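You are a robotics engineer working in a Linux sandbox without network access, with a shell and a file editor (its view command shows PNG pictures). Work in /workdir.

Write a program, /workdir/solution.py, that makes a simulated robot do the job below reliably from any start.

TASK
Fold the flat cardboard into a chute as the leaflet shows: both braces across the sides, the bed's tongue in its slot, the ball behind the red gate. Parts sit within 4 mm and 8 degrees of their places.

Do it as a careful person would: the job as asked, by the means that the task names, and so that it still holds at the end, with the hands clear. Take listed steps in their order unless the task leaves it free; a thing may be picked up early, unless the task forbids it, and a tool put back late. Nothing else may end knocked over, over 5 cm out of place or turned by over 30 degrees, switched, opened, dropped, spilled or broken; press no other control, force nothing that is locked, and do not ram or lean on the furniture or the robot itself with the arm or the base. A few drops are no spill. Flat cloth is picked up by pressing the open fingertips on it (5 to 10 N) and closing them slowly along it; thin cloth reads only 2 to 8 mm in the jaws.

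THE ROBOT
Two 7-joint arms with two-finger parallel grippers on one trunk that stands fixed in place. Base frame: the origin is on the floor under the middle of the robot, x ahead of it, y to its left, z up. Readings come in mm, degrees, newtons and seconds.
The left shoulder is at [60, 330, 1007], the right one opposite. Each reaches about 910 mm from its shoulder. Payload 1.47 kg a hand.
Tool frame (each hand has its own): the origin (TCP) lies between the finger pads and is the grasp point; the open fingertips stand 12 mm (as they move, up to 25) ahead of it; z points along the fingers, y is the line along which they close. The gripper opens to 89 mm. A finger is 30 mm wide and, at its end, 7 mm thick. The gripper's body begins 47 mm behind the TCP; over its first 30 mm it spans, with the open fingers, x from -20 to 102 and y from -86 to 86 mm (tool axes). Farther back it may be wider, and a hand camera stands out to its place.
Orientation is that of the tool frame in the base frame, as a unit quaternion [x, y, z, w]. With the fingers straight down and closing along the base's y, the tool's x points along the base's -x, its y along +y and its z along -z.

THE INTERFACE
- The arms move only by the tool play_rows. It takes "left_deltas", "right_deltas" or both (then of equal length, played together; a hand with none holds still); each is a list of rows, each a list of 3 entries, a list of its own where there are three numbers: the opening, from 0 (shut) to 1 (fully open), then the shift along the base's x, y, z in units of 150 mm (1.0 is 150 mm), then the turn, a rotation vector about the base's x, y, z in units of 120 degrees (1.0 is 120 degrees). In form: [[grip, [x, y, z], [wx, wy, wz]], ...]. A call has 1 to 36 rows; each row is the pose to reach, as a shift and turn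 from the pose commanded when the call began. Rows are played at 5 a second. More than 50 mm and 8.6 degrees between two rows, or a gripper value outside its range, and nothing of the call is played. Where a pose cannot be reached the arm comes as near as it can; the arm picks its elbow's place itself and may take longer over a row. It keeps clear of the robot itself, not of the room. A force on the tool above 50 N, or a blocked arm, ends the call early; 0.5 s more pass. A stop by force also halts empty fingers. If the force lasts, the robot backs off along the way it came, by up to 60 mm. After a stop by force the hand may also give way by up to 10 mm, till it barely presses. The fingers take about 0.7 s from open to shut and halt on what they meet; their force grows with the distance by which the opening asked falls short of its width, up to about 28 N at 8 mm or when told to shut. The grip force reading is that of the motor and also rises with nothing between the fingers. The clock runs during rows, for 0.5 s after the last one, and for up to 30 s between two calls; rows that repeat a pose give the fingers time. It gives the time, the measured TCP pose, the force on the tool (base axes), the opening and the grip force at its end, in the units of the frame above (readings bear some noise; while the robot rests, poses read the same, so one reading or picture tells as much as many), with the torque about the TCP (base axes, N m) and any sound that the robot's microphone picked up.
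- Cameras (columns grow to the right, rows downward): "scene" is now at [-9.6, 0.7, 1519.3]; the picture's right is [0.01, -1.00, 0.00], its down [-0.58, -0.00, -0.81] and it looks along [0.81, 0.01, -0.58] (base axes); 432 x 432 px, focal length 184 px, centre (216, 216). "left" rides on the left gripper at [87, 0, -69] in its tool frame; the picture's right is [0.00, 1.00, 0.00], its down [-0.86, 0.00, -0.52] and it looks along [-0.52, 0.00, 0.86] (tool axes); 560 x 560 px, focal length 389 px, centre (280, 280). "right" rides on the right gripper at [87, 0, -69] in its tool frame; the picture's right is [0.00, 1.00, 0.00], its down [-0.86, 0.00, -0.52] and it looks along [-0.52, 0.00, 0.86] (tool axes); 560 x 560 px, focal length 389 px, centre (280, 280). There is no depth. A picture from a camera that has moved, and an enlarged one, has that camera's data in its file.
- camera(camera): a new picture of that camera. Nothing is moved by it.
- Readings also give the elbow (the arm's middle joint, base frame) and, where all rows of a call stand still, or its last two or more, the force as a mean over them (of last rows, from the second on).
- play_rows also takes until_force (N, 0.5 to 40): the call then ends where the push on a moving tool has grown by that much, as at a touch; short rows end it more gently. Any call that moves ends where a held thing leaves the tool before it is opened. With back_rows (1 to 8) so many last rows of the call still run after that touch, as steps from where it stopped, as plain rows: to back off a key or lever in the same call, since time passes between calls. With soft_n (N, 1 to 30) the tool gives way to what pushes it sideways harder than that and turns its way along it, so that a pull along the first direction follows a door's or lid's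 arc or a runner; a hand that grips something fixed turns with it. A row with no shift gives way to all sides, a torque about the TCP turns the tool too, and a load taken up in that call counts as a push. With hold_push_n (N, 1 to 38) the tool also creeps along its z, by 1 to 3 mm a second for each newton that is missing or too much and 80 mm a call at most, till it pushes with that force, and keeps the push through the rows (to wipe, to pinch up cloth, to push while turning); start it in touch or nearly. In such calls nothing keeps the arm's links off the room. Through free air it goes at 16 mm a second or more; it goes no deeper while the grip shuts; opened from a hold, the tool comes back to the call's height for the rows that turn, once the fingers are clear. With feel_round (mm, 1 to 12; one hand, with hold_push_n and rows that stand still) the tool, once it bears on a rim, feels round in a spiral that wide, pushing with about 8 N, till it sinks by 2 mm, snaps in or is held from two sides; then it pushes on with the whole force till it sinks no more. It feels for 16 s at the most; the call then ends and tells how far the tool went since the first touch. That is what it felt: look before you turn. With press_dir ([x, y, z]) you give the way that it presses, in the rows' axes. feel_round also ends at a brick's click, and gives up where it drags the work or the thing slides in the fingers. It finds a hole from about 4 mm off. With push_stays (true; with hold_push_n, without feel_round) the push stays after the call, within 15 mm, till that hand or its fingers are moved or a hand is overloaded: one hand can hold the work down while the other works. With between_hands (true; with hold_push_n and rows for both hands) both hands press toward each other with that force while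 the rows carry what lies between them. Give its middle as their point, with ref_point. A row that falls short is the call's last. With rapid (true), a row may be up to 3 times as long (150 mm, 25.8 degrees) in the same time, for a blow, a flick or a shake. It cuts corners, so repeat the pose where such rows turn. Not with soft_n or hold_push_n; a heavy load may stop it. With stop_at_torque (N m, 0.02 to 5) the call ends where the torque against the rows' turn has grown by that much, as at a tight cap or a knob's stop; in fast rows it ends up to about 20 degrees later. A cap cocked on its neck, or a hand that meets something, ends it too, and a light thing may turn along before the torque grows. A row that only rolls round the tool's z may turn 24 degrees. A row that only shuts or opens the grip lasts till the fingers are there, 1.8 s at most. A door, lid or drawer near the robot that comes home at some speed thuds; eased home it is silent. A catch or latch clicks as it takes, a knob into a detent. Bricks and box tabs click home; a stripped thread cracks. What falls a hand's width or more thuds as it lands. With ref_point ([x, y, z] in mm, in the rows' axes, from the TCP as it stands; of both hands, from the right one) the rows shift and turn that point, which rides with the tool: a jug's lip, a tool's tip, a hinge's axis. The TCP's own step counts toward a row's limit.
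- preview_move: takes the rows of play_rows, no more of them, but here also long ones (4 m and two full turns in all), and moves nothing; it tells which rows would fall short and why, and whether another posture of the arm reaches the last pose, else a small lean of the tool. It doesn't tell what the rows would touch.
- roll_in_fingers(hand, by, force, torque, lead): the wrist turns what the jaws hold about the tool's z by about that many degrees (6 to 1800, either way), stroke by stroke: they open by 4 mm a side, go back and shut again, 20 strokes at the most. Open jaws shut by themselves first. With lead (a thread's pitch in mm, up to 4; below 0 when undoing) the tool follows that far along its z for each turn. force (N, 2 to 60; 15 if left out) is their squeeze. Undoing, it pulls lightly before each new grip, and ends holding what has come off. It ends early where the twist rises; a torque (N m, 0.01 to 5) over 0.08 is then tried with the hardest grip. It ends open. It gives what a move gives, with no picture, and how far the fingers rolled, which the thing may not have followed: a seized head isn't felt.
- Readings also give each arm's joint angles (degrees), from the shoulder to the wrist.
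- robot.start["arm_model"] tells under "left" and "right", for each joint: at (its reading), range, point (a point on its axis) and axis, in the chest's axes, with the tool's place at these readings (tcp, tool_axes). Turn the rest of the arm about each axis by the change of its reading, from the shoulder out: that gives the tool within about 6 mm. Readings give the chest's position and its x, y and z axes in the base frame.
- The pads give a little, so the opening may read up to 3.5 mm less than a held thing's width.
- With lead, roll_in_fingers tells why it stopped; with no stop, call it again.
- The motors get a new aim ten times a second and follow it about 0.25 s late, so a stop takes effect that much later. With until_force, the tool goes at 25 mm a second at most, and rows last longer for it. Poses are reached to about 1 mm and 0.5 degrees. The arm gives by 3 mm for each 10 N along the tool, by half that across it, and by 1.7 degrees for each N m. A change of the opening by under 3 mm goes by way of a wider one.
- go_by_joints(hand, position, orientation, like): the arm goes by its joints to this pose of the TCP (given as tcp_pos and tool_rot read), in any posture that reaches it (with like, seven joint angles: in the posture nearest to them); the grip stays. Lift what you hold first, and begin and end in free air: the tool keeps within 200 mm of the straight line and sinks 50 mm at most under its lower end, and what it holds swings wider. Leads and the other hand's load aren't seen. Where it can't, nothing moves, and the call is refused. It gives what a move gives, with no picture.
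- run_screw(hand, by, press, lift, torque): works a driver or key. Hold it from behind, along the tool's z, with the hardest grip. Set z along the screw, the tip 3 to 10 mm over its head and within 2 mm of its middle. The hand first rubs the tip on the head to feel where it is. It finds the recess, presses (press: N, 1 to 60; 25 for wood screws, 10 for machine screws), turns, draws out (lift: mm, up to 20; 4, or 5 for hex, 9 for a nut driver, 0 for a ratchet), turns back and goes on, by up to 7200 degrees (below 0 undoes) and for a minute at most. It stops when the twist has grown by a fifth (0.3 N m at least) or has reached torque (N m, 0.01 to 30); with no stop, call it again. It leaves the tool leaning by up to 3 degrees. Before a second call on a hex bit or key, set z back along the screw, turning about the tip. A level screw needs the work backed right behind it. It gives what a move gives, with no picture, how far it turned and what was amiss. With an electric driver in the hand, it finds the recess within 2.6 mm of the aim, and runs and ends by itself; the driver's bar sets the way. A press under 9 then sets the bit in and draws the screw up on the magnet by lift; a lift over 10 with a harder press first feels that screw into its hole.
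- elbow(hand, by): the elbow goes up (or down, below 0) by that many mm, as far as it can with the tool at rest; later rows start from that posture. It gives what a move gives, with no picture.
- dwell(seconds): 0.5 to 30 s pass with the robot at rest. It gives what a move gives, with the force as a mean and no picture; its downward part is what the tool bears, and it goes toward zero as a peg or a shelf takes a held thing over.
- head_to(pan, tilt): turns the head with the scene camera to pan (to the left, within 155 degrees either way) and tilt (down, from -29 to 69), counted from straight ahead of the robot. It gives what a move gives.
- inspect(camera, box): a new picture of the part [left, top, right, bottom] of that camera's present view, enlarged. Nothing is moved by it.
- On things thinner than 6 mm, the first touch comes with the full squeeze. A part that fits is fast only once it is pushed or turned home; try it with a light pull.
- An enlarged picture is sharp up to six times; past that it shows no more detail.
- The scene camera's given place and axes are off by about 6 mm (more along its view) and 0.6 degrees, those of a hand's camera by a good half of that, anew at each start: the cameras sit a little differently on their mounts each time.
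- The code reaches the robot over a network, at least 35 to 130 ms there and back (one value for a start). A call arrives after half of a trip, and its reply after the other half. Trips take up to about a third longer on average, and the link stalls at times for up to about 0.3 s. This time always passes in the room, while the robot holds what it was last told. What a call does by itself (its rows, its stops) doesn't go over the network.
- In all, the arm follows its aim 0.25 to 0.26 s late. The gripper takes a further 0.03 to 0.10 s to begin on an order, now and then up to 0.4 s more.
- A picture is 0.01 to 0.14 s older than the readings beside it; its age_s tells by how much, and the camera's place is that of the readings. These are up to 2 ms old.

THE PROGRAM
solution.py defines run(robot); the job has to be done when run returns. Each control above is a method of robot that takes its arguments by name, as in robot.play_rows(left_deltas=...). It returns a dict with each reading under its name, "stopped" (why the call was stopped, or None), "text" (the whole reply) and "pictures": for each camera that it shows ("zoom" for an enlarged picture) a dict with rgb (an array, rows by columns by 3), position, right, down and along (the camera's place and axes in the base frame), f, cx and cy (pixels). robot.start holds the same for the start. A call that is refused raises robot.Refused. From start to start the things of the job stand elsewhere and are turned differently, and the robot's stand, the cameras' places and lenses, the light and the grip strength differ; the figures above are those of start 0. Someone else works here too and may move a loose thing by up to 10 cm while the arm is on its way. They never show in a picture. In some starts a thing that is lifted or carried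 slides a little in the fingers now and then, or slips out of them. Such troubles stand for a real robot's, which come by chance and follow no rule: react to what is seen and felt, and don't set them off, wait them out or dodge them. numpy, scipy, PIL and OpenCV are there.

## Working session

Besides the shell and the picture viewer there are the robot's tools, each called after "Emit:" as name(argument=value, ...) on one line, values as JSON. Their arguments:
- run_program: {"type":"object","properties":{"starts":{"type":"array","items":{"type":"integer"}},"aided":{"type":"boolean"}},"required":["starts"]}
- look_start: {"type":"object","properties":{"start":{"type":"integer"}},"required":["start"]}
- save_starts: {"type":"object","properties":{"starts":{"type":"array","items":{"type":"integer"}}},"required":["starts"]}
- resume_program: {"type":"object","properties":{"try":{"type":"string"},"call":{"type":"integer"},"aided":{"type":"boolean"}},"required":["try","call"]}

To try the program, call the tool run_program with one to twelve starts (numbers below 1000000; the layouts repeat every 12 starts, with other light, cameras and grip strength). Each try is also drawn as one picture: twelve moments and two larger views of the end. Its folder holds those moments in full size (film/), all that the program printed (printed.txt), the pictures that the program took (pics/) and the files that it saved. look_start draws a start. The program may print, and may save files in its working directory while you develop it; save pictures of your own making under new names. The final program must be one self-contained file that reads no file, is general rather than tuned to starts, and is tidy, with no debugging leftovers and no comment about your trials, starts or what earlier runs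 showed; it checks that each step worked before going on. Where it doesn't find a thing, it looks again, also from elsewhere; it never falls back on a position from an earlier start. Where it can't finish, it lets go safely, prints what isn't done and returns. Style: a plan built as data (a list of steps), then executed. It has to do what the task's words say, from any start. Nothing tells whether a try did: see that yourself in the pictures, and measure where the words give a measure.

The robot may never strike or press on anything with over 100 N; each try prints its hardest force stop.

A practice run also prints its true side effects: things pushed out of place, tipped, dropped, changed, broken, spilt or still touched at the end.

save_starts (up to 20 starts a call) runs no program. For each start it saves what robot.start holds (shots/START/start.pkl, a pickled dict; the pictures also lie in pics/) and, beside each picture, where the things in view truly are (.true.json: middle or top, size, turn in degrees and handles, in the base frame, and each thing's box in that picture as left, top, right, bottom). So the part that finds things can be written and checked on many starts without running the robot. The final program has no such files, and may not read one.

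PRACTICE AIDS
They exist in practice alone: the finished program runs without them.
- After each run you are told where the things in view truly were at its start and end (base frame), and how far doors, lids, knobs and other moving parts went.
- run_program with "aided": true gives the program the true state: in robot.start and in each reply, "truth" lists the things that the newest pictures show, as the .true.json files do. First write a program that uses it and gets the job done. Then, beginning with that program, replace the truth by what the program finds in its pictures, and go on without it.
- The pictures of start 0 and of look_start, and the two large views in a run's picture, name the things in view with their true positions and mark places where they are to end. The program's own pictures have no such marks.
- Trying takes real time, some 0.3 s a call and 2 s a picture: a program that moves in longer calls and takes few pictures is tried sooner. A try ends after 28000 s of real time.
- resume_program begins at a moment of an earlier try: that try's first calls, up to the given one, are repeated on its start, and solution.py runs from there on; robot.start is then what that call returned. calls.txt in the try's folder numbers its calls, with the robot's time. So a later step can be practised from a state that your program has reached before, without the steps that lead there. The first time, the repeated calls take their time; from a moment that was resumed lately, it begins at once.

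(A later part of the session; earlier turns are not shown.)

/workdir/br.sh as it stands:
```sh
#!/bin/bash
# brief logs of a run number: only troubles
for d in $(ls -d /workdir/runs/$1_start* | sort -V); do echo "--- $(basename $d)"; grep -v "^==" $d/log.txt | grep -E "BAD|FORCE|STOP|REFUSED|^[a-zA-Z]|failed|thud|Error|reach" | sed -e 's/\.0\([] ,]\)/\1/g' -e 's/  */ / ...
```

Emit:
run_program(starts=[0,8,9,11,18,19], aided=true)

```text
start 0: the program ran to its end; ended at 866 s after 492 calls; force stops 0; side effects: none; picture: runs/054_start0/film.png
truly, at the start (base frame, mm): fold-up chute middle [684.0, 202.0, 741.0], turned -98.0 degrees; tall brace middle [709.0, -68.0, 785.0], turned -2.0 degrees; low brace middle [717.0, 2.0, 767.0], turned -2.0 degrees; red gate middle [587.0, 7.0, 784.0], turned -2.0 degrees; orange ball middle [589.0, -63.0, 771.0], turned -92.0 degrees; fold-up chute near side middle [618.0, 235.0, 741.0], turned to 0.0 degrees (shut 90.0, open 0.0); small parts board middle [651.0, -31.0, 751.0], turned -92.0 degrees; yellow towel middle [625.0, -311.0, 768.0]; fold-up chute back wall middle [707.0, 373.0, 741.0], turned to -0.0 degrees (shut 90.0, open 0.0); fold-up chute far side middle [757.0, 217.0, 741.0], turned to 0.0 degrees (shut 90.0, open 0.0)
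truly, at the end (base frame, mm): fold-up chute middle [565.0, 298.0, 741.0], turned -90.0 degrees; tall brace middle [565.0, 398.0, 776.0], turned 0.0 degrees; low brace middle [565.0, 287.0, 758.0], turned 0.0 degrees; red gate middle [564.0, 352.0, 837.0], turned 0.0 degrees; orange ball middle [565.0, 375.0, 833.0], turned -43.0 degrees; fold-up chute near side middle [536.0, 322.0, 783.0], turned to 88.7 degrees (shut 90.0, open 0.0); fold-up chute long bed middle [565.0, 306.0, 785.0], turned to 108.2 degrees (shut 109.0, open 0.0); fold-up chute far side middle [593.0, 322.0, 783.0], turned to 90.0 degrees (shut 90.0, open 0.0); fold-up chute back wall middle [565.0, 427.0, 784.0], turned to 90.7 degrees (shut 90.0, open 0.0); yellow towel middle [625.0, -311.0, 768.0]
truly, parts that move: fold-up chute near side turns from 90 (shut) to 0 (open) degrees: 0 at the start, 0 to 120.1 on the way, 88.7 at the end; fold-up chute back wall turns from 90 (shut) to 0 (open) degrees: -0 at the start, -0 to 112.1 on the way, 90.7 at the end; fold-up chute far side turns from 90 (shut) to 0 (open) degrees: 0 at the start, 0 to 125.2 on the way, 90 at the end; fold-up chute long bed turns from 109 (shut) to 0 (open) degrees: 0 at the start, -2.3 to 108.2 on the way, 108.2 at the end

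start 8: the program ran to its end; ended at 588 s after 311 calls; force stops 0; side effects: none; picture: runs/054_start8/film.png
truly, at the start (base frame, mm): fold-up chute middle [601.0, 202.0, 741.0], turned -109.0 degrees; tall brace middle [612.0, -120.0, 785.0], turned -4.0 degrees; low brace middle [621.0, -50.0, 767.0], turned -4.0 degrees; red gate middle [491.0, -42.0, 784.0], turned -4.0 degrees; orange ball middle [492.0, -113.0, 771.0], turned -94.0 degrees; fold-up chute near side middle [543.0, 247.0, 741.0], turned to 0.0 degrees (shut 90.0, open 0.0); yellow towel middle [525.0, -361.0, 768.0]; small parts board middle [554.0, -81.0, 751.0], turned -94.0 degrees; fold-up chute back wall middle [656.0, 365.0, 741.0], turned to -0.0 degrees (shut 90.0, open 0.0); fold-up chute far side middle [676.0, 203.0, 741.0], turned to 0.0 degrees (shut 90.0, open 0.0); fold-up chute long bed middle [711.0, 526.0, 741.0], turned to 0.0 degrees (shut 109.0, open 0.0)
truly, at the end (base frame, mm): fold-up chute middle [556.0, 246.0, 741.0], turned -89.0 degrees; tall brace middle [555.0, 346.0, 776.0], turned 1.0 degrees; low brace middle [621.0, -50.0, 767.0], turned -3.0 degrees; red gate middle [491.0, -42.0, 784.0], turned -3.0 degrees; orange ball middle [492.0, -112.0, 771.0], turned -93.0 degrees; fold-up chute near side middle [527.0, 270.0, 783.0], turned to 88.8 degrees (shut 90.0, open 0.0); small parts board middle [554.0, -81.0, 751.0], turned -93.0 degrees; fold-up chute far side middle [585.0, 271.0, 783.0], turned to 88.8 degrees (shut 90.0, open 0.0); yellow towel middle [525.0, -361.0, 768.0]; chute leaflet middle [884.0, 193.0, 873.0], turned -93.0 degrees
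truly, parts that move: fold-up chute near side turns from 90 (shut) to 0 (open) degrees: 0 at the start, 0 to 120.2 on the way, 88.8 at the end; fold-up chute back wall turns from 90 (shut) to 0 (open) degrees: -0 at the start, -0 to 74.8 on the way, 28.5 at the end; fold-up chute far side turns from 90 (shut) to 0 (open) degrees: 0 at the start, 0 to 122.1 on the way, 88.8 at the end; fold-up chute long bed turns from 109 (shut) to 0 (open) degrees: 0 at the start, -2.1 to 1.1 on the way, -1.5 at the end

start 9: the program ran to its end; ended at 605 s after 307 calls; force stops 0; side effects: none; picture: runs/054_start9/film.png
truly, at the start (base frame, mm): fold-up chute middle [649.0, 67.0, 741.0], turned -92.0 degrees; tall brace middle [705.0, -220.0, 785.0], turned 9.0 degrees; low brace middle [699.0, -150.0, 767.0], turned 9.0 degrees; red gate middle [571.0, -171.0, 784.0], turned 9.0 degrees; orange ball middle [587.0, -239.0, 771.0], turned -81.0 degrees; fold-up chute near side middle [580.0, 95.0, 741.0], turned to 0.0 degrees (shut 90.0, open 0.0); yellow towel middle [625.0, -461.0, 768.0]; small parts board middle [641.0, -195.0, 751.0], turned -81.0 degrees; fold-up chute back wall middle [655.0, 240.0, 741.0], turned to -0.0 degrees (shut 90.0, open 0.0); fold-up chute far side middle [720.0, 89.0, 741.0], turned to 0.0 degrees (shut 90.0, open 0.0)
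truly, at the end (base frame, mm): fold-up chute middle [558.0, 127.0, 741.0], turned -91.0 degrees; tall brace middle [692.0, -188.0, 769.0], turned 10.0 degrees; low brace middle [707.0, -160.0, 767.0], turned 8.0 degrees; red gate middle [574.0, -178.0, 784.0], turned 7.0 degrees; orange ball middle [588.0, -247.0, 771.0], turned -83.0 degrees; fold-up chute long bed middle [566.0, 450.0, 833.0], turned to -1.6 degrees (shut 109.0, open 0.0); fold-up chute back wall middle [562.0, 296.0, 760.0], turned to 26.3 degrees (shut 90.0, open 0.0); fold-up chute near side middle [514.0, 153.0, 780.0], turned to 66.7 degrees (shut 90.0, open 0.0); fold-up chute far side middle [600.0, 151.0, 781.0], turned to 71.8 degrees (shut 90.0, open 0.0)
truly, parts that move: fold-up chute near side turns from 90 (shut) to 0 (open) degrees: 0 at the start, 0 to 121.9 on the way, 66.7 at the end; fold-up chute back wall turns from 90 (shut) to 0 (open) degrees: -0 at the start, -0 to 76.2 on the way, 26.3 at the end; fold-up chute far side turns from 90 (shut) to 0 (open) degrees: 0 at the start, 0 to 125.2 on the way, 71.8 at the end; fold-up chute long bed turns from 109 (shut) to 0 (open) degrees: 0 at the start, -2 to 0 on the way, -1.6 at the end

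start 11: the program ran to its end; ended at 949 s after 519 calls; force stops 0; side effects: none; picture: runs/054_start11/film.png
truly, at the start (base frame, mm): fold-up chute middle [716.0, 161.0, 741.0], turned -91.0 degrees; tall brace middle [726.0, -132.0, 785.0], turned -8.0 degrees; low brace middle [741.0, -63.0, 767.0], turned -8.0 degrees; red gate middle [613.0, -45.0, 784.0], turned -8.0 degrees; orange ball middle [608.0, -115.0, 771.0], turned -98.0 degrees; fold-up chute near side middle [647.0, 187.0, 741.0], turned to 0.0 degrees (shut 90.0, open 0.0)
truly, at the end (base frame, mm): tall brace middle [564.0, 337.0, 776.0], turned 1.0 degrees; red gate middle [605.0, -39.0, 784.0], turned -8.0 degrees; orange ball middle [607.0, -109.0, 771.0], turned -98.0 degrees; fold-up chute long bed middle [566.0, 244.0, 785.0], turned to 108.0 degrees (shut 109.0, open 0.0); fold-up chute far side middle [594.0, 262.0, 783.0], turned to 88.6 degrees (shut 90.0, open 0.0); fold-up chute near side middle [537.0, 261.0, 783.0], turned to 89.0 degrees (shut 90.0, open 0.0); small parts board middle [671.0, -83.0, 751.0], turned -98.0 degrees; chute leaflet middle [1001.0, 205.0, 873.0], turned -96.0 degrees; yellow towel middle [625.0, -361.0, 768.0]
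truly, parts that move: fold-up chute near side turns from 90 (shut) to 0 (open) degrees: 0 at the start, 0 to 125 on the way, 89 at the end; fold-up chute back wall turns from 90 (shut) to 0 (open) degrees: -0 at the start, -0 to 112.1 on the way, 90.9 at the end; fold-up chute far side turns from 90 (shut) to 0 (open) degrees: 0 at the start, 0 to 123.2 on the way, 88.6 at the end; fold-up chute long bed turns from 109 (shut) to 0 (open) degrees: 0 at the start, -2.5 to 108 on the way, 108 at the end

start 18: the program ran to its end; ended at 566 s after 290 calls; force stops 0; side effects: none; picture: runs/054_start18/film.png
truly, at the start (base frame, mm): fold-up chute middle [671.0, 174.0, 741.0], turned -95.0 degrees; tall brace middle [713.0, -142.0, 785.0], turned -12.0 degrees; low brace middle [732.0, -74.0, 767.0], turned -12.0 degrees; red gate middle [605.0, -48.0, 784.0], turned -12.0 degrees; orange ball middle [596.0, -118.0, 771.0], turned -102.0 degrees; yellow towel middle [625.0, -361.0, 768.0]; small parts board middle [662.0, -96.0, 751.0], turned -102.0 degrees; fold-up chute near side middle [604.0, 204.0, 741.0], turned to 0.0 degrees (shut 90.0, open 0.0)
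truly, at the end (base frame, mm): fold-up chute middle [558.0, 226.0, 741.0], turned -90.0 degrees; tall brace middle [558.0, 326.0, 776.0], turned 0.0 degrees; low brace middle [732.0, -74.0, 767.0], turned -12.0 degrees; red gate middle [605.0, -48.0, 784.0], turned -12.0 degrees; orange ball middle [596.0, -117.0, 771.0], turned -102.0 degrees; fold-up chute far side middle [587.0, 250.0, 783.0], turned to 88.9 degrees (shut 90.0, open 0.0); fold-up chute near side middle [529.0, 250.0, 783.0], turned to 88.7 degrees (shut 90.0, open 0.0); small parts board middle [662.0, -95.0, 751.0], turned -102.0 degrees; fold-up chute back wall middle [558.0, 394.0, 759.0], turned to 24.6 degrees (shut 90.0, open 0.0); yellow towel middle [625.0, -361.0, 768.0]; chute leaflet middle [993.0, 265.0, 873.0], turned -84.0 degrees
truly, parts that move: fold-up chute near side turns from 90 (shut) to 0 (open) degrees: 0 at the start, 0 to 123 on the way, 88.7 at the end; fold-up chute back wall turns from 90 (shut) to 0 (open) degrees: -0 at the start, -0 to 71.4 on the way, 24.6 at the end; fold-up chute long bed turns from 109 (shut) to 0 (open) degrees: 0 at the start, -2.4 to 6 on the way, -1.6 at the end; fold-up chute far side turns from 90 (shut) to 0 (open) degrees: 0 at the start, 0 to 123.4 on the way, 88.9 at the end

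start 19: the program ran to its end; ended at 590 s after 318 calls; force stops 0; side effects: none; picture: runs/054_start19/film.png
truly, at the start (base frame, mm): fold-up chute middle [637.0, 144.0, 741.0], turned -86.0 degrees; tall brace middle [712.0, -179.0, 785.0], turned -3.0 degrees; low brace middle [721.0, -109.0, 767.0], turned -3.0 degrees; red gate middle [591.0, -101.0, 784.0], turned -3.0 degrees; orange ball middle [592.0, -171.0, 771.0], turned -93.0 degrees; fold-up chute near side middle [566.0, 164.0, 741.0], turned to 0.0 degrees (shut 90.0, open 0.0); fold-up chute back wall middle [624.0, 317.0, 741.0], turned to -0.0 degrees (shut 90.0, open 0.0); fold-up chute far side middle [705.0, 174.0, 741.0], turned to 0.0 degrees (shut 90.0, open 0.0); fold-up chute long bed middle [611.0, 486.0, 741.0], turned to 0.0 degrees (shut 109.0, open 0.0); yellow towel middle [575.0, -411.0, 768.0]; small parts board middle [654.0, -140.0, 751.0], turned -93.0 degrees
truly, at the end (base frame, mm): fold-up chute middle [564.0, 179.0, 741.0], turned -91.0 degrees; tall brace middle [565.0, 280.0, 776.0], turned -1.0 degrees; low brace middle [564.0, 169.0, 758.0], turned -1.0 degrees; red gate middle [564.0, 233.0, 837.0], turned -1.0 degrees; orange ball middle [564.0, 256.0, 833.0], turned -32.0 degrees; fold-up chute near side middle [535.0, 204.0, 783.0], turned to 89.3 degrees (shut 90.0, open 0.0); fold-up chute long bed middle [564.0, 188.0, 785.0], turned to 108.5 degrees (shut 109.0, open 0.0); fold-up chute far side middle [592.0, 204.0, 783.0], turned to 89.4 degrees (shut 90.0, open 0.0); fold-up chute back wall middle [565.0, 309.0, 784.0], turned to 90.4 degrees (shut 90.0, open 0.0); yellow towel middle [575.0, -411.0, 768.0]; chute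 leaflet middle [921.0, 182.0, 873.0], turned -99.0 degrees
truly, parts that move: fold-up chute near side turns from 90 (shut) to 0 (open) degrees: 0 at the start, 0 to 121.8 on the way, 89.3 at the end; fold-up chute back wall turns from 90 (shut) to 0 (open) degrees: -0 at the start, -0 to 112.2 on the way, 90.4 at the end; fold-up chute far side turns from 90 (shut) to 0 (open) degrees: 0 at the start, 0 to 123.7 on the way, 89.4 at the end; fold-up chute long bed turns from 109 (shut) to 0 (open) degrees: 0 at the start, -2.2 to 108.6 on the way, 108.5 at the end
```

```bash
cd /workdir; ./br.sh 054
```

```text
--- 054_start0
 STOP #145 stopped in row 11 (left hand): the held thing left the tool; the commanded pose is now the measured one
 ! #145 heard: thud
 #145 play failed left miss [78.1 -235.9 -34.9] F [0.2, 1.2, 1.4] joints [24.1, 6, -4.6, 124.8, -12.6, 28.9, 28.1]
fit the tall brace: stopped in row 11 (left hand): the held thing left the tool; the commanded pose is now the measured one
 #160 find_board [650 -31.5 -2.1] s0.53 n50 BAD
 #166 fit_plate [724.4 -63.7 771.7 -3.7 10.6 -7.1 0] tall brace err [54.4 -161.7 30.7] s0.12 n11 BAD
 STOP #182 stopped (left hand): the held thing left the tool; the commanded pose is now the measured one
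fit the tall brace: stopped (left hand): the held thing left the tool; the commanded pose is now the measured one
 #198 find_board [650.1 -31.4 -2.2] s0.54 n51 BAD
 #204 fit_plate [729 -59.5 774.2 -11.7 3.8 -11.2 0] tall brace err [59 -157.5 33.2] s0.09 n8 BAD
 #227 fit_plate [721.7 -60.5 775 -6 2.5 -3.1 0] tall brace err [151.7 -170.5 34] s0.10 n10 BAD
 REFUSED go_by_joints was refused: it found no way there; nothing moved
 #288 find_board [650.1 -31.8 -2.2] s0.53 n50 BAD
 #294 find_board [650 -31.5 -2.2] s0.54 n51 BAD
--- 054_start8
slide the cardboard within reach: the check failed
 #199 find_board [553.4 -83.5 -2.9] s0.53 n50 BAD
 #205 find_board [553.4 -83.7 -2.9] s0.54 n50 BAD
fit the low brace: the parts board can't be made out
 #220 find_board [553.5 -83.6 -3] s0.54 n50 BAD
 #226 find_board [553.2 -83.6 -2.9] s0.53 n50 BAD
fit the low brace: the parts board can't be made out
 #241 find_board [553.1 -83.7 -2.9] s0.53 n50 BAD
 #247 find_board [553.5 -83.8 -2.9] s0.53 n50 BAD
fit the low brace: the parts board can't be made out
 #262 find_board [553.5 -83.7 -2.9] s0.53 n50 BAD
 #268 find_board [553.3 -83.5 -3] s0.53 n50 BAD
fit the low brace: the parts board can't be made out
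 #283 find_board [553.2 -83.5 -2.9] s0.53 n50 BAD
--- 054_start9
 STOP #145 stopped in row 8 (left hand): the held thing left the tool; the commanded pose is now the measured one
 #145 play failed left miss [101.8 -312.1 -42.4] F [1.1, 0.4, 0.1] joints [55.4, 30.3, -13.7, 99.1, -57.9, 32.7, 96.3]
fit the tall brace: stopped in row 8 (left hand): the held thing left the tool; the commanded pose is now the measured one
 #160 fit_plate [716.7 -216.5 773.2 -4.2 -0.8 -1.1 0] tall brace err [26.7 -46.5 2.2] s0.10 n10 BAD
fit the tall brace: the left hand's pinch missed
 #191 fit_plate [698.7 -207.8 762.5 -2.2 -1.9 -7.9 0] tall brace err [7.7 -29.8 -5.5] s0.01 n1 BAD
fit the tall brace: the left hand's pinch missed
 #222 fit_plate [690.6 -207.5 770 -2.6 -1.2 -16.1 0] tall brace err [-1.4 -27.5 2] s0.09 n7 BAD
fit the tall brace: the right hand's pinch missed
 #255 fit_plate [690.9 -211.6 764.3 -3.3 -1.7 -7.5 0] tall brace err [-5.1 -30.6 -3.7] s0.06 n5 BAD
 STOP #272 stopped in row 5 (right hand): the held thing left the tool; the commanded pose is now the measured one
 #272 play failed right miss [0.3 0.5 -59.6] F [0.1, 0.1, 1.4] joints [13.2, 39.7, 0.2, 88.9, -0.2, 51.2, 5.1]
fit the tall brace: stopped in row 5 (right hand): the held thing left the tool; the commanded pose is now the measured one
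 #288 fit_plate [698.8 -211.6 760.5 -3.1 -18.3 -5.7 0] tall brace err [5.8 -25.6 -7.5] s0.12 n10 BAD
--- 054_start11
fit the tall brace: the tall brace doesn't go into its slits
 #261 find_board [673.1 -88.4 -7.7] s0.53 n50 BAD
 #267 find_board [673.1 -88.2 -7.7] s0.54 n50 BAD
fit the low brace: the parts board can't be made out
 #282 find_board [672.9 -88.2 -7.7] s0.54 n50 BAD
 #288 find_board [673.1 -88.4 -7.7] s0.54 n50 BAD
fit the low brace: the parts board can't be made out
 #303 find_board [673 -88.2 -7.7] s0.53 n50 BAD
 #309 find_board [673.2 -88.2 -7.6] s0.54 n51 BAD
fit the low brace: the parts board can't be made out
 #401 find_board [673.1 -86.8 -7.4] s0.52 n49 BAD
 #407 find_board [672.9 -86.8 -7.4] s0.54 n51 BAD
fit the red gate: the parts board can't be made out
 #423 find_board [673.3 -86.9 -7.4] s0.53 n50 BAD
--- 054_start18
 #178 find_board [662.3 -95.5 -11.4] s0.53 n50 BAD
 #184 find_board [662.3 -95.2 -11.4] s0.54 n50 BAD
fit the low brace: the parts board can't be made out
 #199 find_board [661.9 -95.2 -11.4] s0.54 n50 BAD
 #205 find_board [662 -95.4 -11.4] s0.54 n50 BAD
fit the low brace: the parts board can't be made out
 #220 find_board [662.2 -95.5 -11.4] s0.54 n50 BAD
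 #226 find_board [661.9 -95.6 -11.4] s0.54 n50 BAD
fit the low brace: the parts board can't be made out
 #241 find_board [662 -95.5 -11.4] s0.54 n50 BAD
 #247 find_board [662.1 -95.3 -11.4] s0.54 n50 BAD
fit the low brace: the parts board can't be made out
 #262 find_board [662 -95.4 -11.4] s0.54 n50 BAD
 #268 find_board [662.1 -95.5 -11.4] s0.54 n50 BAD
--- 054_start19
The chute is built and the ball is behind its gate.
```

```bash
cd /workdir; ls; wc -l src/*.py main.py; cat build.sh; cat solution.py; cat dev.py
```

```text
__pycache__
br.sh
build.sh
col.py
dev.py
exp1.py
exp2.py
exp3.py
exp4.py
exp5.py
exp6.py
geo.py
k1.py
k2.py
k3.py
k4.py
k5.py
k6.py
k7.py
k8.py
k9.py
kin.py
last.sh
lib.py
lib2.py
m.png
m2.png
m_left.png
m_right.png
m_scene.png
main.py
mont.py
o1.py
o2.py
ov.py
pics
runs
sh.py
shots
solution.py
src
start0
t_bed.py
tr.py
vt.py
vt2.py
vt3.py
x1.py
   200 src/a_geometry.py
   232 src/b_vision.py
   189 src/c_arm.py
   200 src/d_eye.py
   623 src/e_job.py
  1444 main.py
  2888 total
#!/bin/bash
cd /workdir; cat src/[a-f]_*.py > main.py; python -c "import main" && wc -l main.py
import sys; sys.path.insert(0,'/workdir')
from dev import run
# development wrapper: logs calls, fits and truth
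import sys,time,pickle,traceback
sys.path.insert(0,'/workdir')
import numpy as np
import main as M
np.set_printoptions(precision=1,suppress=True,linewidth=200)
T={}; SHOTS=[]; JOB=[]
def f1(x): return '['+' '.join('%.1f'%v for v in x)+']'
def tcard():
    k=T.get('fold-up chute'); g=lambda n:T.get('fold-up chute '+n,{}).get('now',0)
    return np.array([*k['centre'][:2],k['yaw'],g('near side'),g('far side'),g('back wall'),g('long bed')]) if k else np.zeros(7)
def install(robot):
    sys.stdout=open('log.txt','w',buffering=1); sys.stderr=sys.stdout
    N=[0]
    call=M.Link.call
    def c(s,control,**a):
        try: r=call(s,control,**a)
        except M.Setback as e: print('  REFUSED',e); raise
        N[0]+=1
        for t in r.get('truth',[]): T[t['name']]=t
        if r.get('stopped') and 'as much as' not in r['stopped']: print('  STOP #%d'%N[0],r['stopped'][:110])
        for l in r['text'].split('\n'):
            if 'reach' in l or 'heard' in l: print('  ! #%d'%N[0],l[:140])
        for h in('left','right'):
            if np.linalg.norm(r.get(h+'_wrist_force',0))>36: print('  FORCE #%d'%N[0],h,r[h+'_wrist_force'])
        if control=='camera': SHOTS.append((N[0],r['pictures']['left'],dict(T),JOB[0].scene.mount.copy()))
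        return r
    M.Link.call=c
    ini=M.Job.__init__
    def i(s,r): ini(s,r); JOB.append(s)
    M.Job.__init__=i
    ref=M.refine
    def rf(model,start,spread,views,looks,*a,**k):
        f=ref(model,start,spread,views,looks,*a,**k); v=f.values; who=[x.name for x in traceback.extract_stack()[:-1] if x.name not in('fit','fit_card','<genexpr>')][-1]
        e=''
        if 'card' in who and len(v)==7 or who=='search_table' and len(v)==7: e='err '+f1(v-tcard())
        elif who=='find_flat_card': e='err '+f1(v[:3]-tcard()[:3])
        elif who=='fit_ball' and 'orange ball' in T: e='err '+f1(v-T['orange ball']['centre'])
        elif who=='fit_plate':
            n=[p.name for p in M.PLATES if p.shape is model(v)[0][0]][0]
            if n in T: e=n+' err '+f1(v[:3]-T[n]['centre'])
        print('  #%d %s %s %s s%.2f n%d%s'%(N[0],who,f1(v),e,f.support,f.count,'' if f.good else ' BAD')); return f
    M.refine=rf
    co=M.carry_out
    def carry(job,step):
        print('== #%d t=%.0f %s'%(N[0],job.link.readings['time'],step.name)); return co(job,step)
    M.carry_out=carry
    touch=M.Arm.touch
    def tc(s,p,*a,**k):
        r=touch(s,p,*a,**k); print('  #%d touch %s %s left %s w%.1f'%(N[0],s.name,r,f1(s.measured-p),s.width)); return r
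    M.Arm.touch=tc
    play=M.Arm.play
    def pl(s,poses,**k):
        try: return play(s,poses,**k)
        except M.Setback as e:
            print('  #%d play failed %s miss %s F %s joints %s'%(N[0],s.name,f1(s.measured-poses[-1][0]),s.link.readings[s.name+'_wrist_force'],s.link.readings[s.name+'_joint angles'])); raise
    M.Arm.play=pl
def finish(): pickle.dump(SHOTS,open('shots.pkl','wb'))
def run(robot):
    install(robot)
    try: M.run(robot)
    finally: finish()

def resume(robot,folder,call,step):
    """A job in the state that the earlier try had at the start of a step."""
    S=[s for s in pickle.load(open(f'/workdir/runs/{folder}/shots.pkl','rb')) if s[0]<=call]
    n=int(folder.split('start')[1])
    st=dict(robot.start)
    if 'arm_model' not in st:
        s0=pickle.load(open('/workdir/shots/%d/start.pkl'%(n%12),'rb')); st['arm_model']=s0['arm_model']
    class R:
        start=st; Refused=robot.Refused
        def __getattr__(s,k): return getattr(robot,k)
    install(robot); T.update(S[-1][2])
    job=M.Job(R()); sc=job.scene; sc.mount=S[-1][3]; sc.card=M.Card(*tcard())
    b=T['small parts board']; sc.board=M.Board(*b['centre'][:2],b['yaw']+90)
    job.work_place=M.Card(550,max(sc.card.y,sc.board.y+M.WORK_GAP),-90,0,0,0,0) if step<4 else sc.card
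    names=[s.name for s in M.PLAN[:step]]
    sc.fitted=[p for p in M.PLATES if 'fit the '+p.name in names]; sc.standing=[p for p in M.PLATES if p not in sc.fitted]
    job.right_station=M.RIGHT_PARKED if np.linalg.norm(job.right.position-M.RIGHT_PARKED[0])<20 else M.RIGHT_READY
    for a in job.left,job.right:
        if a.opening<2: a.opening=0
    return job
def look(job,tag,cam='left',parts=()):
    r=job.link.robot.camera(camera=cam)
    for t in r.get('truth',[]): T[t['name']]=t
    SHOTS.append((1000+len(SHOTS),r['pictures'][cam],dict(T),job.scene.mount.copy())); q=job.link.readings
    print('  >%d %s'%(SHOTS[-1][0],tag),'L',q['left_tcp_pos'],q['left_wrist_force'],q['left_ft_torque'],q['left_width'],'R',q['right_wrist_force'],q['right_width'],f1(tcard()),*[(T[p]['centre'],T[p].get('yaw'),T[p].get('tilt')) for p in parts if p in T])
```

```bash
cd /workdir; cat src/a_geometry.py src/b_vision.py
```

```text
"""Folds the flat cardboard into a ball chute and sets the ball behind its gate.

The left hand's camera finds everything by fitting outlines of the card, the parts board and the
loose parts to its pictures. The left hand does the folding and fitting, the right hand steadies
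the card. PLAN, at the end of the file, lists the steps, each with the check that it has worked.

Units are mm, degrees and newtons. The chute's own frame has its origin under the middle of its
floor, u along it toward the tongue's slot, v across it away from the robot, and z up.
"""
import itertools
import math
from collections import namedtuple

import cv2
import numpy as np
from scipy.optimize import least_squares
from scipy.spatial.transform import Rotation

# ---------------------------------------------------------------------------------- geometry

UP = np.array([0.0, 0.0, 1.0])


def vec(*values):
    return np.array(values, float)


def unit(vector):
    return vector / np.linalg.norm(vector)


def cos(degrees):
    return math.cos(math.radians(degrees))


def sin(degrees):
    return math.sin(math.radians(degrees))


def turn(axis, degrees):
    """The rotation about a unit axis."""
    return turn_by(np.asarray(axis, float) * degrees)


def ry(degrees):
    return turn((0, 1, 0), degrees)


def rz(degrees):
    return turn((0, 0, 1), degrees)


def turn_by(degrees):
    """The rotation of a rotation vector."""
    return cv2.Rodrigues(np.radians(degrees))[0]


def rotation_vector(matrix):
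    return Rotation.from_matrix(matrix).as_rotvec(degrees=True)


def heading(direction):
    return math.degrees(math.atan2(direction[1], direction[0]))


def spanned(first, second):
    """Axes whose first two columns are the given unit vectors."""
    return np.column_stack([first, second, np.cross(first, second)])


class Frame(namedtuple("Frame", "origin axes")):
    def at(self, *local):
        return self.origin + self.axes @ local

    def local(self, points):
        return (points - self.origin) @ self.axes


class Shape:
    """A flat outline with a thickness, and points spread along its rim."""

    def __init__(self, corners, thickness=3.0, spacing=4.0):
        self.corners = np.array(corners, float)
        self.thickness = thickness
        edges = np.roll(self.corners, -1, 0) - self.corners
        winding = np.sign(np.sum(self.corners[:, 0] * edges[:, 1] - self.corners[:, 1] * edges[:, 0]))
        points, outward = [], []
        for start, edge in zip(self.corners, edges):
            length = np.linalg.norm(edge)
            count = round(length / spacing)
            points += [start + edge * (k + 0.5) / count for k in range(count)]
            outward += [winding * vec(edge[1], -edge[0]) / length for _ in range(count)]
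        self.points, self.outward = np.array(points), np.array(outward)
        self.faces = np.array([[(*c, side * thickness / 2) for c in self.corners] for side in (-1, 1)])


def mirrored(half):
    return half + [(-a, b) for a, b in reversed(half)]


# ------------------------------------------------------------------------ the kit's measures

TABLE = 740.0
HALF_FLOOR, HALF_LENGTH = 28.0, 130.0
WALL_LENGTH, BED_LENGTH, STRIP_WIDTH = 85.0, 263.0, 50.8
BOARD_TOP = TABLE + 10
BALL_RADIUS = 21.5
NEAR, FAR = -1, 1

GREEN, BLUE, BROWN, RED, ORANGE = range(1, 6)


def side_height(u):
    return 121 - 0.343 * (u + HALF_LENGTH)


def side_outline():
    corners = [(-HALF_LENGTH, 0), (-HALF_LENGTH, side_height(-HALF_LENGTH))]
    for u, bottom in ((-100, 36.5), (-55, 70), (10, 16.3)):
        throat = side_height(u) - 6
        corners += [(u - 5, side_height(u - 5)), (u - 2, throat), (u - 2, bottom),
                    (u + 2, bottom), (u + 2, throat), (u + 5, side_height(u + 5))]
    return corners + [(122, side_height(122)), (HALF_LENGTH, 24), (HALF_LENGTH, 0)]


SIDE = Shape(side_outline())
FLOOR = Shape(mirrored([(0, -130), (28, -130), (28, 130), (0, 130), (0, 122), (16.5, 122), (16.5, 98), (0, 98)]))
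WALL = Shape(mirrored([(STRIP_WIDTH / 2, 0), (STRIP_WIDTH / 2, WALL_LENGTH)]), spacing=6)
BED = Shape(mirrored([(STRIP_WIDTH / 2, 0), (STRIP_WIDTH / 2, 248), (15, 248), (12, BED_LENGTH)]), spacing=6)
BOARD = Shape(mirrored([(125, -75), (125, 75)]), thickness=10, spacing=8)
HOLDER = Shape(mirrored([(15.5, 0), (15.5, 14)]), thickness=20)
BALL = Shape([(BALL_RADIUS * cos(a), BALL_RADIUS * sin(a)) for a in range(0, 360, 12)], thickness=0)

# A plate's frame lies at the middle of its lower edge: x along that edge, y up its face.
# holder: its place on the board; slit, seat: the u and z of its lower edge in the chute;
# wing: where on it the fingers' corner goes; lean: how far at least the hand leans to hold it.
class Plate(namedtuple("Plate", "name shape colour height holder slit seat wing lean")):
    @property
    def drop(self):
        """How far its lower edge sinks from the sides' rim to its seat."""
        return side_height(self.slit) + 1.5 - self.seat


TALL_BRACE = Plate("tall brace", Shape(mirrored(
    [(22.5, 0), (26, 6), (26, 35), (30, 35), (30, 24), (49, 0), (56, 0), (56, 62), (51, 67)])),
    BROWN, 67, holder=(60, -35), slit=-100, seat=3, wing=(-34, 45), lean=22)
LOW_BRACE = Plate("low brace", Shape(mirrored(
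    [(22.5, 0), (26, 6), (26, 15.3), (30, 15.3), (30, 10.5), (39, 0), (46, 0), (46, 25), (41, 30)])),
    BROWN, 30, holder=(65, 35), slit=10, seat=3, wing=(-32.5, 14.5), lean=24)
GATE = Plate("red gate", Shape(mirrored(
    [(24, 0), (26, 3), (26, 7), (30, 7), (30, 3), (32, 0), (46, 0), (46, 40), (41, 45), (16, 45), (12, 65)])),
    RED, 65, holder=(-65, 35), slit=-55, seat=64.5, wing=(-32.5, 20), lean=22)
PLATES = (TALL_BRACE, LOW_BRACE, GATE)


class Card(namedtuple("Card", "x y yaw near far wall bed")):
    """The cardboard's place and the angles of its four folds."""

    @property
    def frame(self):
        return Frame(vec(self.x, self.y, TABLE), rz(self.yaw))

    def side(self, which):
        return self.near if which == NEAR else self.far

    def seat(self, plate):
        frame = self.frame
        return Frame(frame.at(plate.slit, 0, plate.seat), spanned(frame.axes[:, 1], UP))

    def solids(self):
        frame = self.frame
        u, v = frame.axes.T[:2]
        solids = [(FLOOR, Frame(frame.at(0, 0, 1.5), spanned(v, u)))]
        for s in (NEAR, FAR):
            rise = s * v * cos(self.side(s)) + UP * sin(self.side(s))
            solids.append((SIDE, Frame(frame.at(0, s * HALF_FLOOR, 1.5), spanned(u, rise))))
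        hinge = frame.at(-HALF_LENGTH, 0, 1.5)
        for shape, angle in ((WALL, self.wall), (BED, self.wall + self.bed)):
            rise = -u * cos(angle) + UP * sin(angle)
            solids.append((shape, Frame(hinge, spanned(v, rise))))
            hinge = hinge + WALL_LENGTH * rise
        return solids


class Board(namedtuple("Board", "x y yaw")):
    """The place of the board that the loose parts stand on."""

    @property
    def frame(self):
        return Frame(vec(self.x, self.y, BOARD_TOP), rz(self.yaw))

    def stand(self, plate, rise=2):
        frame = self.frame
        return Frame(frame.at(*plate.holder, rise), spanned(frame.axes[:, 0], UP))

    def solids(self):
        return [(BOARD, Frame(self.frame.at(0, 0, -BOARD.thickness / 2), self.frame.axes))]

    def holders(self):
        return [(HOLDER, self.stand(plate, 0)) for plate in PLATES]


# ------------------------------------------------------------------------------------ vision

# What a thing's outline is told by: its own colours, those behind it, and the mix of red, green
# and blue that falls off at its rim.
Looks = namedtuple("Looks", "inside outside mix")
LOOKS = {BROWN: Looks((BROWN, RED, ORANGE), (GREEN, BLUE), (1, -1, 0)),
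         ORANGE: Looks((ORANGE,), (GREEN, BLUE, BROWN, RED), (1, 0, -1)),
         BLUE: Looks((BLUE,), (GREEN,), (0, -1, 1))}


class Fit(namedtuple("Fit", "values support count")):
    """support: the least share of a view's silhouette that lies on edges; count: the points that do."""

    @property
    def good(self):
        return self.support > 0.55 and self.count >= 20


def colour_classes(rgb):
    """Names each pixel's colour, taking the table's green as the reference for the light."""
    smooth = cv2.GaussianBlur(rgb, (0, 0), 0.8) + 6
    light = smooth[..., 1]
    red, blue = np.log(smooth[..., 0] / light), np.log(smooth[..., 2] / light)
    table = (red + blue < -0.06) & (red < 0.06) & (blue < 0.06) & (blue > -0.35) & (light > 70)
    classes = np.zeros(light.shape, np.uint8)
    if table.sum() < 1000:
        return classes
    red, blue, light = red - np.median(red[table]), blue - np.median(blue[table]), light / np.median(light[table])
    classes[(abs(red) < 0.13) & (abs(blue) < 0.13) & (red + blue < 0.17) & (light > 0.3)] = GREEN
    classes[(red > -0.04) & (blue - red > 0.06) & (blue > 0.15) & (blue < 0.4) & (light > 0.25)] = BLUE
    classes[(red > 0.17) & (red - blue > 0.27) & (blue < -0.02) & (blue > -0.45)] = BROWN
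    classes[(red > 0.68) & (blue > -0.3)] = RED
    classes[(red > 0.62) & (red < 1.15) & (blue <= -0.3)] = ORANGE
    return classes


class View:
    """A picture with its camera's place, corrected by how the camera sits on its mount."""

    def __init__(self, picture, mount):
        self.rgb = np.asarray(picture["rgb"], np.float32)
        self.classes = colour_classes(self.rgb)
        self.size = len(self.rgb)
        self.centre = vec(picture["cx"], picture["cy"]) - 0.5
        self.given = picture["f"], Frame(vec(*picture["position"]),
                                         np.column_stack([picture[k] for k in ("right", "down", "along")]))
        self.remount(mount)

    def remount(self, mount):
        """mount: the camera's shift (mm) and turn (degrees) in its own axes, and its lens's error (%)."""
        focal, frame = self.given
        self.focal = focal * (1 + mount[6] / 100)
        self.origin = frame.at(*mount[:3])
        self.axes = frame.axes @ turn_by(mount[3:6])

    def project(self, points):
        seen = (points - self.origin) @ self.axes
        return self.centre + self.focal * seen[..., :2] / np.maximum(seen[..., 2:], 20)

    def ray(self, pixel):
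        direction = self.axes @ vec(*(pixel - self.centre) / self.focal, 1)
        return direction / np.linalg.norm(direction)

    def point_at_height(self, pixel, z):
        direction = self.ray(pixel)
        return self.origin + direction * (z - self.origin[2]) / min(direction[2], -0.05)

    def read(self, image, pixels, interpolation=cv2.INTER_NEAREST):
        pixels = np.atleast_2d(pixels[..., 0]).astype(np.float32), np.atleast_2d(pixels[..., 1]).astype(np.float32)
        return cv2.remap(image, *pixels, interpolation)

    def colour_at(self, points):
        return self.read(self.classes, self.project(np.atleast_2d(points)))[0]

    def silhouette(self, solids, shrink=1):
        mask = np.zeros((self.size // shrink,) * 2, np.uint8)
        for shape, frame in solids:
            faces = np.round(self.project(frame.origin + shape.faces @ frame.axes.T) * 16 / shrink).astype(np.int32)
            for face in faces:
                cv2.fillPoly(mask, [face], 1, shift=4)
            if shape.thickness > 5 or shrink == 1:
                following = np.roll(faces, -1, 1)
                for rim in np.stack([faces[0], following[0], following[1], faces[1]], 1):
                    cv2.fillConvexPoly(mask, rim, 1, shift=4)
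        return mask

    def evidence(self, looks, known=()):
        """+1 where a thing of these looks may be, -1 where it is not, 0 where that is hidden or explained."""
        votes = np.isin(self.classes, looks.inside).astype(np.float32) - np.isin(self.classes, looks.outside)
        votes[(cv2.dilate(self.silhouette(known), np.ones((5, 5), np.uint8)) > 0) & (votes > 0)] = 0
        return votes

    def blobs(self, mask, height, least_area):
        """The middles and areas (mm2) of a mask's patches, as if they lay at that height; largest first."""
        mask = cv2.morphologyEx(mask.astype(np.uint8), cv2.MORPH_OPEN, np.ones((3, 3), np.uint8))
        _, _, stats, middles = cv2.connectedComponentsWithStats(mask)
        found = []
        for pixels, middle in zip(stats[1:, cv2.CC_STAT_AREA], middles[1:]):
            point = self.point_at_height(middle, height)
            area = pixels * ((point - self.origin) @ self.axes[:, 2] / self.focal) ** 2
            if area > least_area:
                found.append((point, area))
        return sorted(found, key=lambda blob: -blob[1])


def search(model, start, spread, views, votes, rounds=12, tries=50):
    """The values near start whose silhouette gathers the most votes in the views, and that sum."""
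    random = np.random.default_rng(0)
    votes = [cv2.resize(v, None, fx=0.5, fy=0.5, interpolation=cv2.INTER_AREA) for v in votes]
    start, spread = vec(*start), vec(*spread)

    def score(step):
        solids = model(start + step * spread)
        return sum(float(v[view.silhouette(solids, 2) > 0].sum()) for view, v in zip(views, votes)) - 2 * step @ step

    mean, width = np.zeros(len(start)), np.ones(len(start))
    best = [(score(mean), mean)]
    for _ in range(rounds):
        steps = mean + width * random.standard_normal((tries, len(start)))
        best = sorted(best[:3] + [(score(step), step) for step in steps], key=lambda s: -s[0])[:8]
        elite = np.array([step for _, step in best])
        mean, width = elite.mean(0), 0.35 * width + 0.65 * elite.std(0)
    return start + best[0][1] * spread, best[0][0]


def rim_points(solids, index, local):
    origins, axes = (np.array(column) for column in zip(*(frame for _, frame in solids)))
    return origins[index] + np.einsum("nij,nj->ni", axes[index], local)


def find_rims(view, solids, known, looks, reach):
    """Looks across the solids' silhouette for the picture's edges, up to reach pixels to each side.

    Gives, for each edge found, its solid and point on it, the edge's normal and place along that,
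    and also how many points of the silhouette could be judged at all.
    """
    index, local, outward = [], [], []
    for k, (shape, frame) in enumerate(solids):
        eye = frame.local(view.origin)
        rim_shows = np.sum((eye[:2] - shape.points) * shape.outward, 1) > 0
        face = np.where(rim_shows, -1, 1) * np.sign(eye[2]) * shape.thickness / 2
        index += [k] * len(face)
        local.append(np.column_stack([shape.points, face]))
        outward.append(np.column_stack([shape.outward, 0 * face]))
    index, local, outward = np.array(index), np.vstack(local), np.vstack(outward)
    pixels = view.project(rim_points(solids, index, local))
    along = view.project(rim_points(solids, index, local + np.cross(outward, UP))) - pixels
    normals = along[:, ::-1] * (1, -1) / np.maximum(np.linalg.norm(along, axis=1, keepdims=True), 1e-9)
    own = view.silhouette(solids)
    covered = own | cv2.dilate(view.silhouette(known), np.ones((3, 3), np.uint8))
    normals *= np.where(view.read(own, pixels + 2.5 * normals)[0] > 0, -1, 1)[:, None]
    free = (view.read(covered, pixels + 2.5 * normals)[0] == 0) & (view.read(own, pixels - 1.5 * normals)[0] > 0)

    offsets = np.arange(-reach - 3, reach + 3.1, 0.5)
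    scan = pixels[:, None] + offsets[:, None] * normals[:, None]
    signal = view.read(cv2.GaussianBlur(view.rgb @ np.float32(looks.mix), (0, 0), 0.7), scan, cv2.INTER_LINEAR)
    classes = view.read(view.classes, scan)
    inside, outside = np.isin(classes, looks.inside), np.isin(classes, looks.outside)
    fall = signal[:, 4:-8] - signal[:, 8:-4]
    offsets = offsets[6:-6]
    likely = (inside[:, :-12] | inside[:, 3:-9]) & (outside[:, 12:] | outside[:, 10:-2])
    strength = np.where(likely, fall, 0) * np.exp(-0.5 * (offsets / reach) ** 2)
    peak = strength.argmax(1)
    weights = np.maximum(fall - 0.5 * fall[np.arange(len(peak)), peak, None], 0) * (abs(offsets - offsets[peak, None]) < 2)
    found = free & (strength.max(1) > 2)
    place = np.sum(pixels * normals, 1) + weights @ offsets / np.maximum(weights.sum(1), 1e-9)
    judged = free & (inside | outside)[:, [0, -1]].all(1) & (view.read(covered, scan[:, -1])[0] == 0)
    return index[found], local[found], normals[found], place[found], np.sum(judged | found)


def refine(model, start, spread, views, looks, known=(), reaches=(8, 4, 3, 3)):
    """Fits the model's silhouette to the edges in the views; spread is how sure start is."""
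    start, spread = vec(*start), vec(*spread)

    def misses(step):
        solids = model(start + step * spread)
        return [np.sum(view.project(rim_points(solids, index, local)) * normals, 1) - place
                for view, (index, local, normals, place, _) in zip(views, rims)]

    step = np.zeros(len(start))
    for reach in reaches:
        solids = model(start + step * spread)
        rims = [find_rims(view, solids, known, looks, reach) for view in views]
        step = least_squares(lambda s: np.concatenate(misses(s) + [s]), step,
                             loss="cauchy", f_scale=reach / 4, max_nfev=15).x
    counts = [int(np.sum(abs(miss) < 1.5)) for miss in misses(step)]
    shares = [count / rim[-1] for count, rim in zip(counts, rims) if rim[-1] >= 12]
    return Fit(start + step * spread, min(shares, default=0), sum(counts))


def fit(model, starts, spread, views, looks, known=()):
    """The best fit that is found from any of the starts."""
    votes = [view.evidence(looks, known) for view in views]
    values, _ = max((search(model, start, spread, views, votes) for start in starts), key=lambda found: found[1])
    return refine(model, values, spread, views, looks, known)


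def fit_plate(plate, guesses, spread, views, known, searching=True):
    """The plate's frame near one of the guesses, or None. spread: of its shift and of its turn."""
    middle = vec(0, plate.height / 2, 0)

    def frame(values):
        axes = turn_by(values[3:6]) @ guesses[round(values[6])].axes
        return Frame(values[:3] - axes @ middle, axes)

    def model(values):
        return [(plate.shape, frame(values))]

    starts = [(*guess.at(*middle), 0, 0, 0, k) for k, guess in enumerate(guesses)]
    if searching:
        found = fit(model, starts, (*spread, 0), views, LOOKS[BROWN], known)
    else:
        found = refine(model, starts[0], (*spread, 0), views, LOOKS[BROWN], known)
    return frame(found.values) if found.good else None


def fit_ball(view, height):
    """The middle of a ball in the view that lies at about that height, or None."""
    def disc(middle):
        toward = (view.origin - middle) / np.linalg.norm(view.origin - middle)
        across = np.cross(toward, view.axes[:, 1])
        across /= np.linalg.norm(across)
        return [(BALL, Frame(middle, spanned(across, np.cross(toward, across))))]

    for point, area in view.blobs(view.classes == ORANGE, height, 450):
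        if area < 2600:
            found = fit(disc, [point], (8, 8, 8), [view], LOOKS[ORANGE])
            if found.support > 0.7 and found.count >= 14 and abs(found.values[2] - height) < 35:
                return found.values
    return None
```

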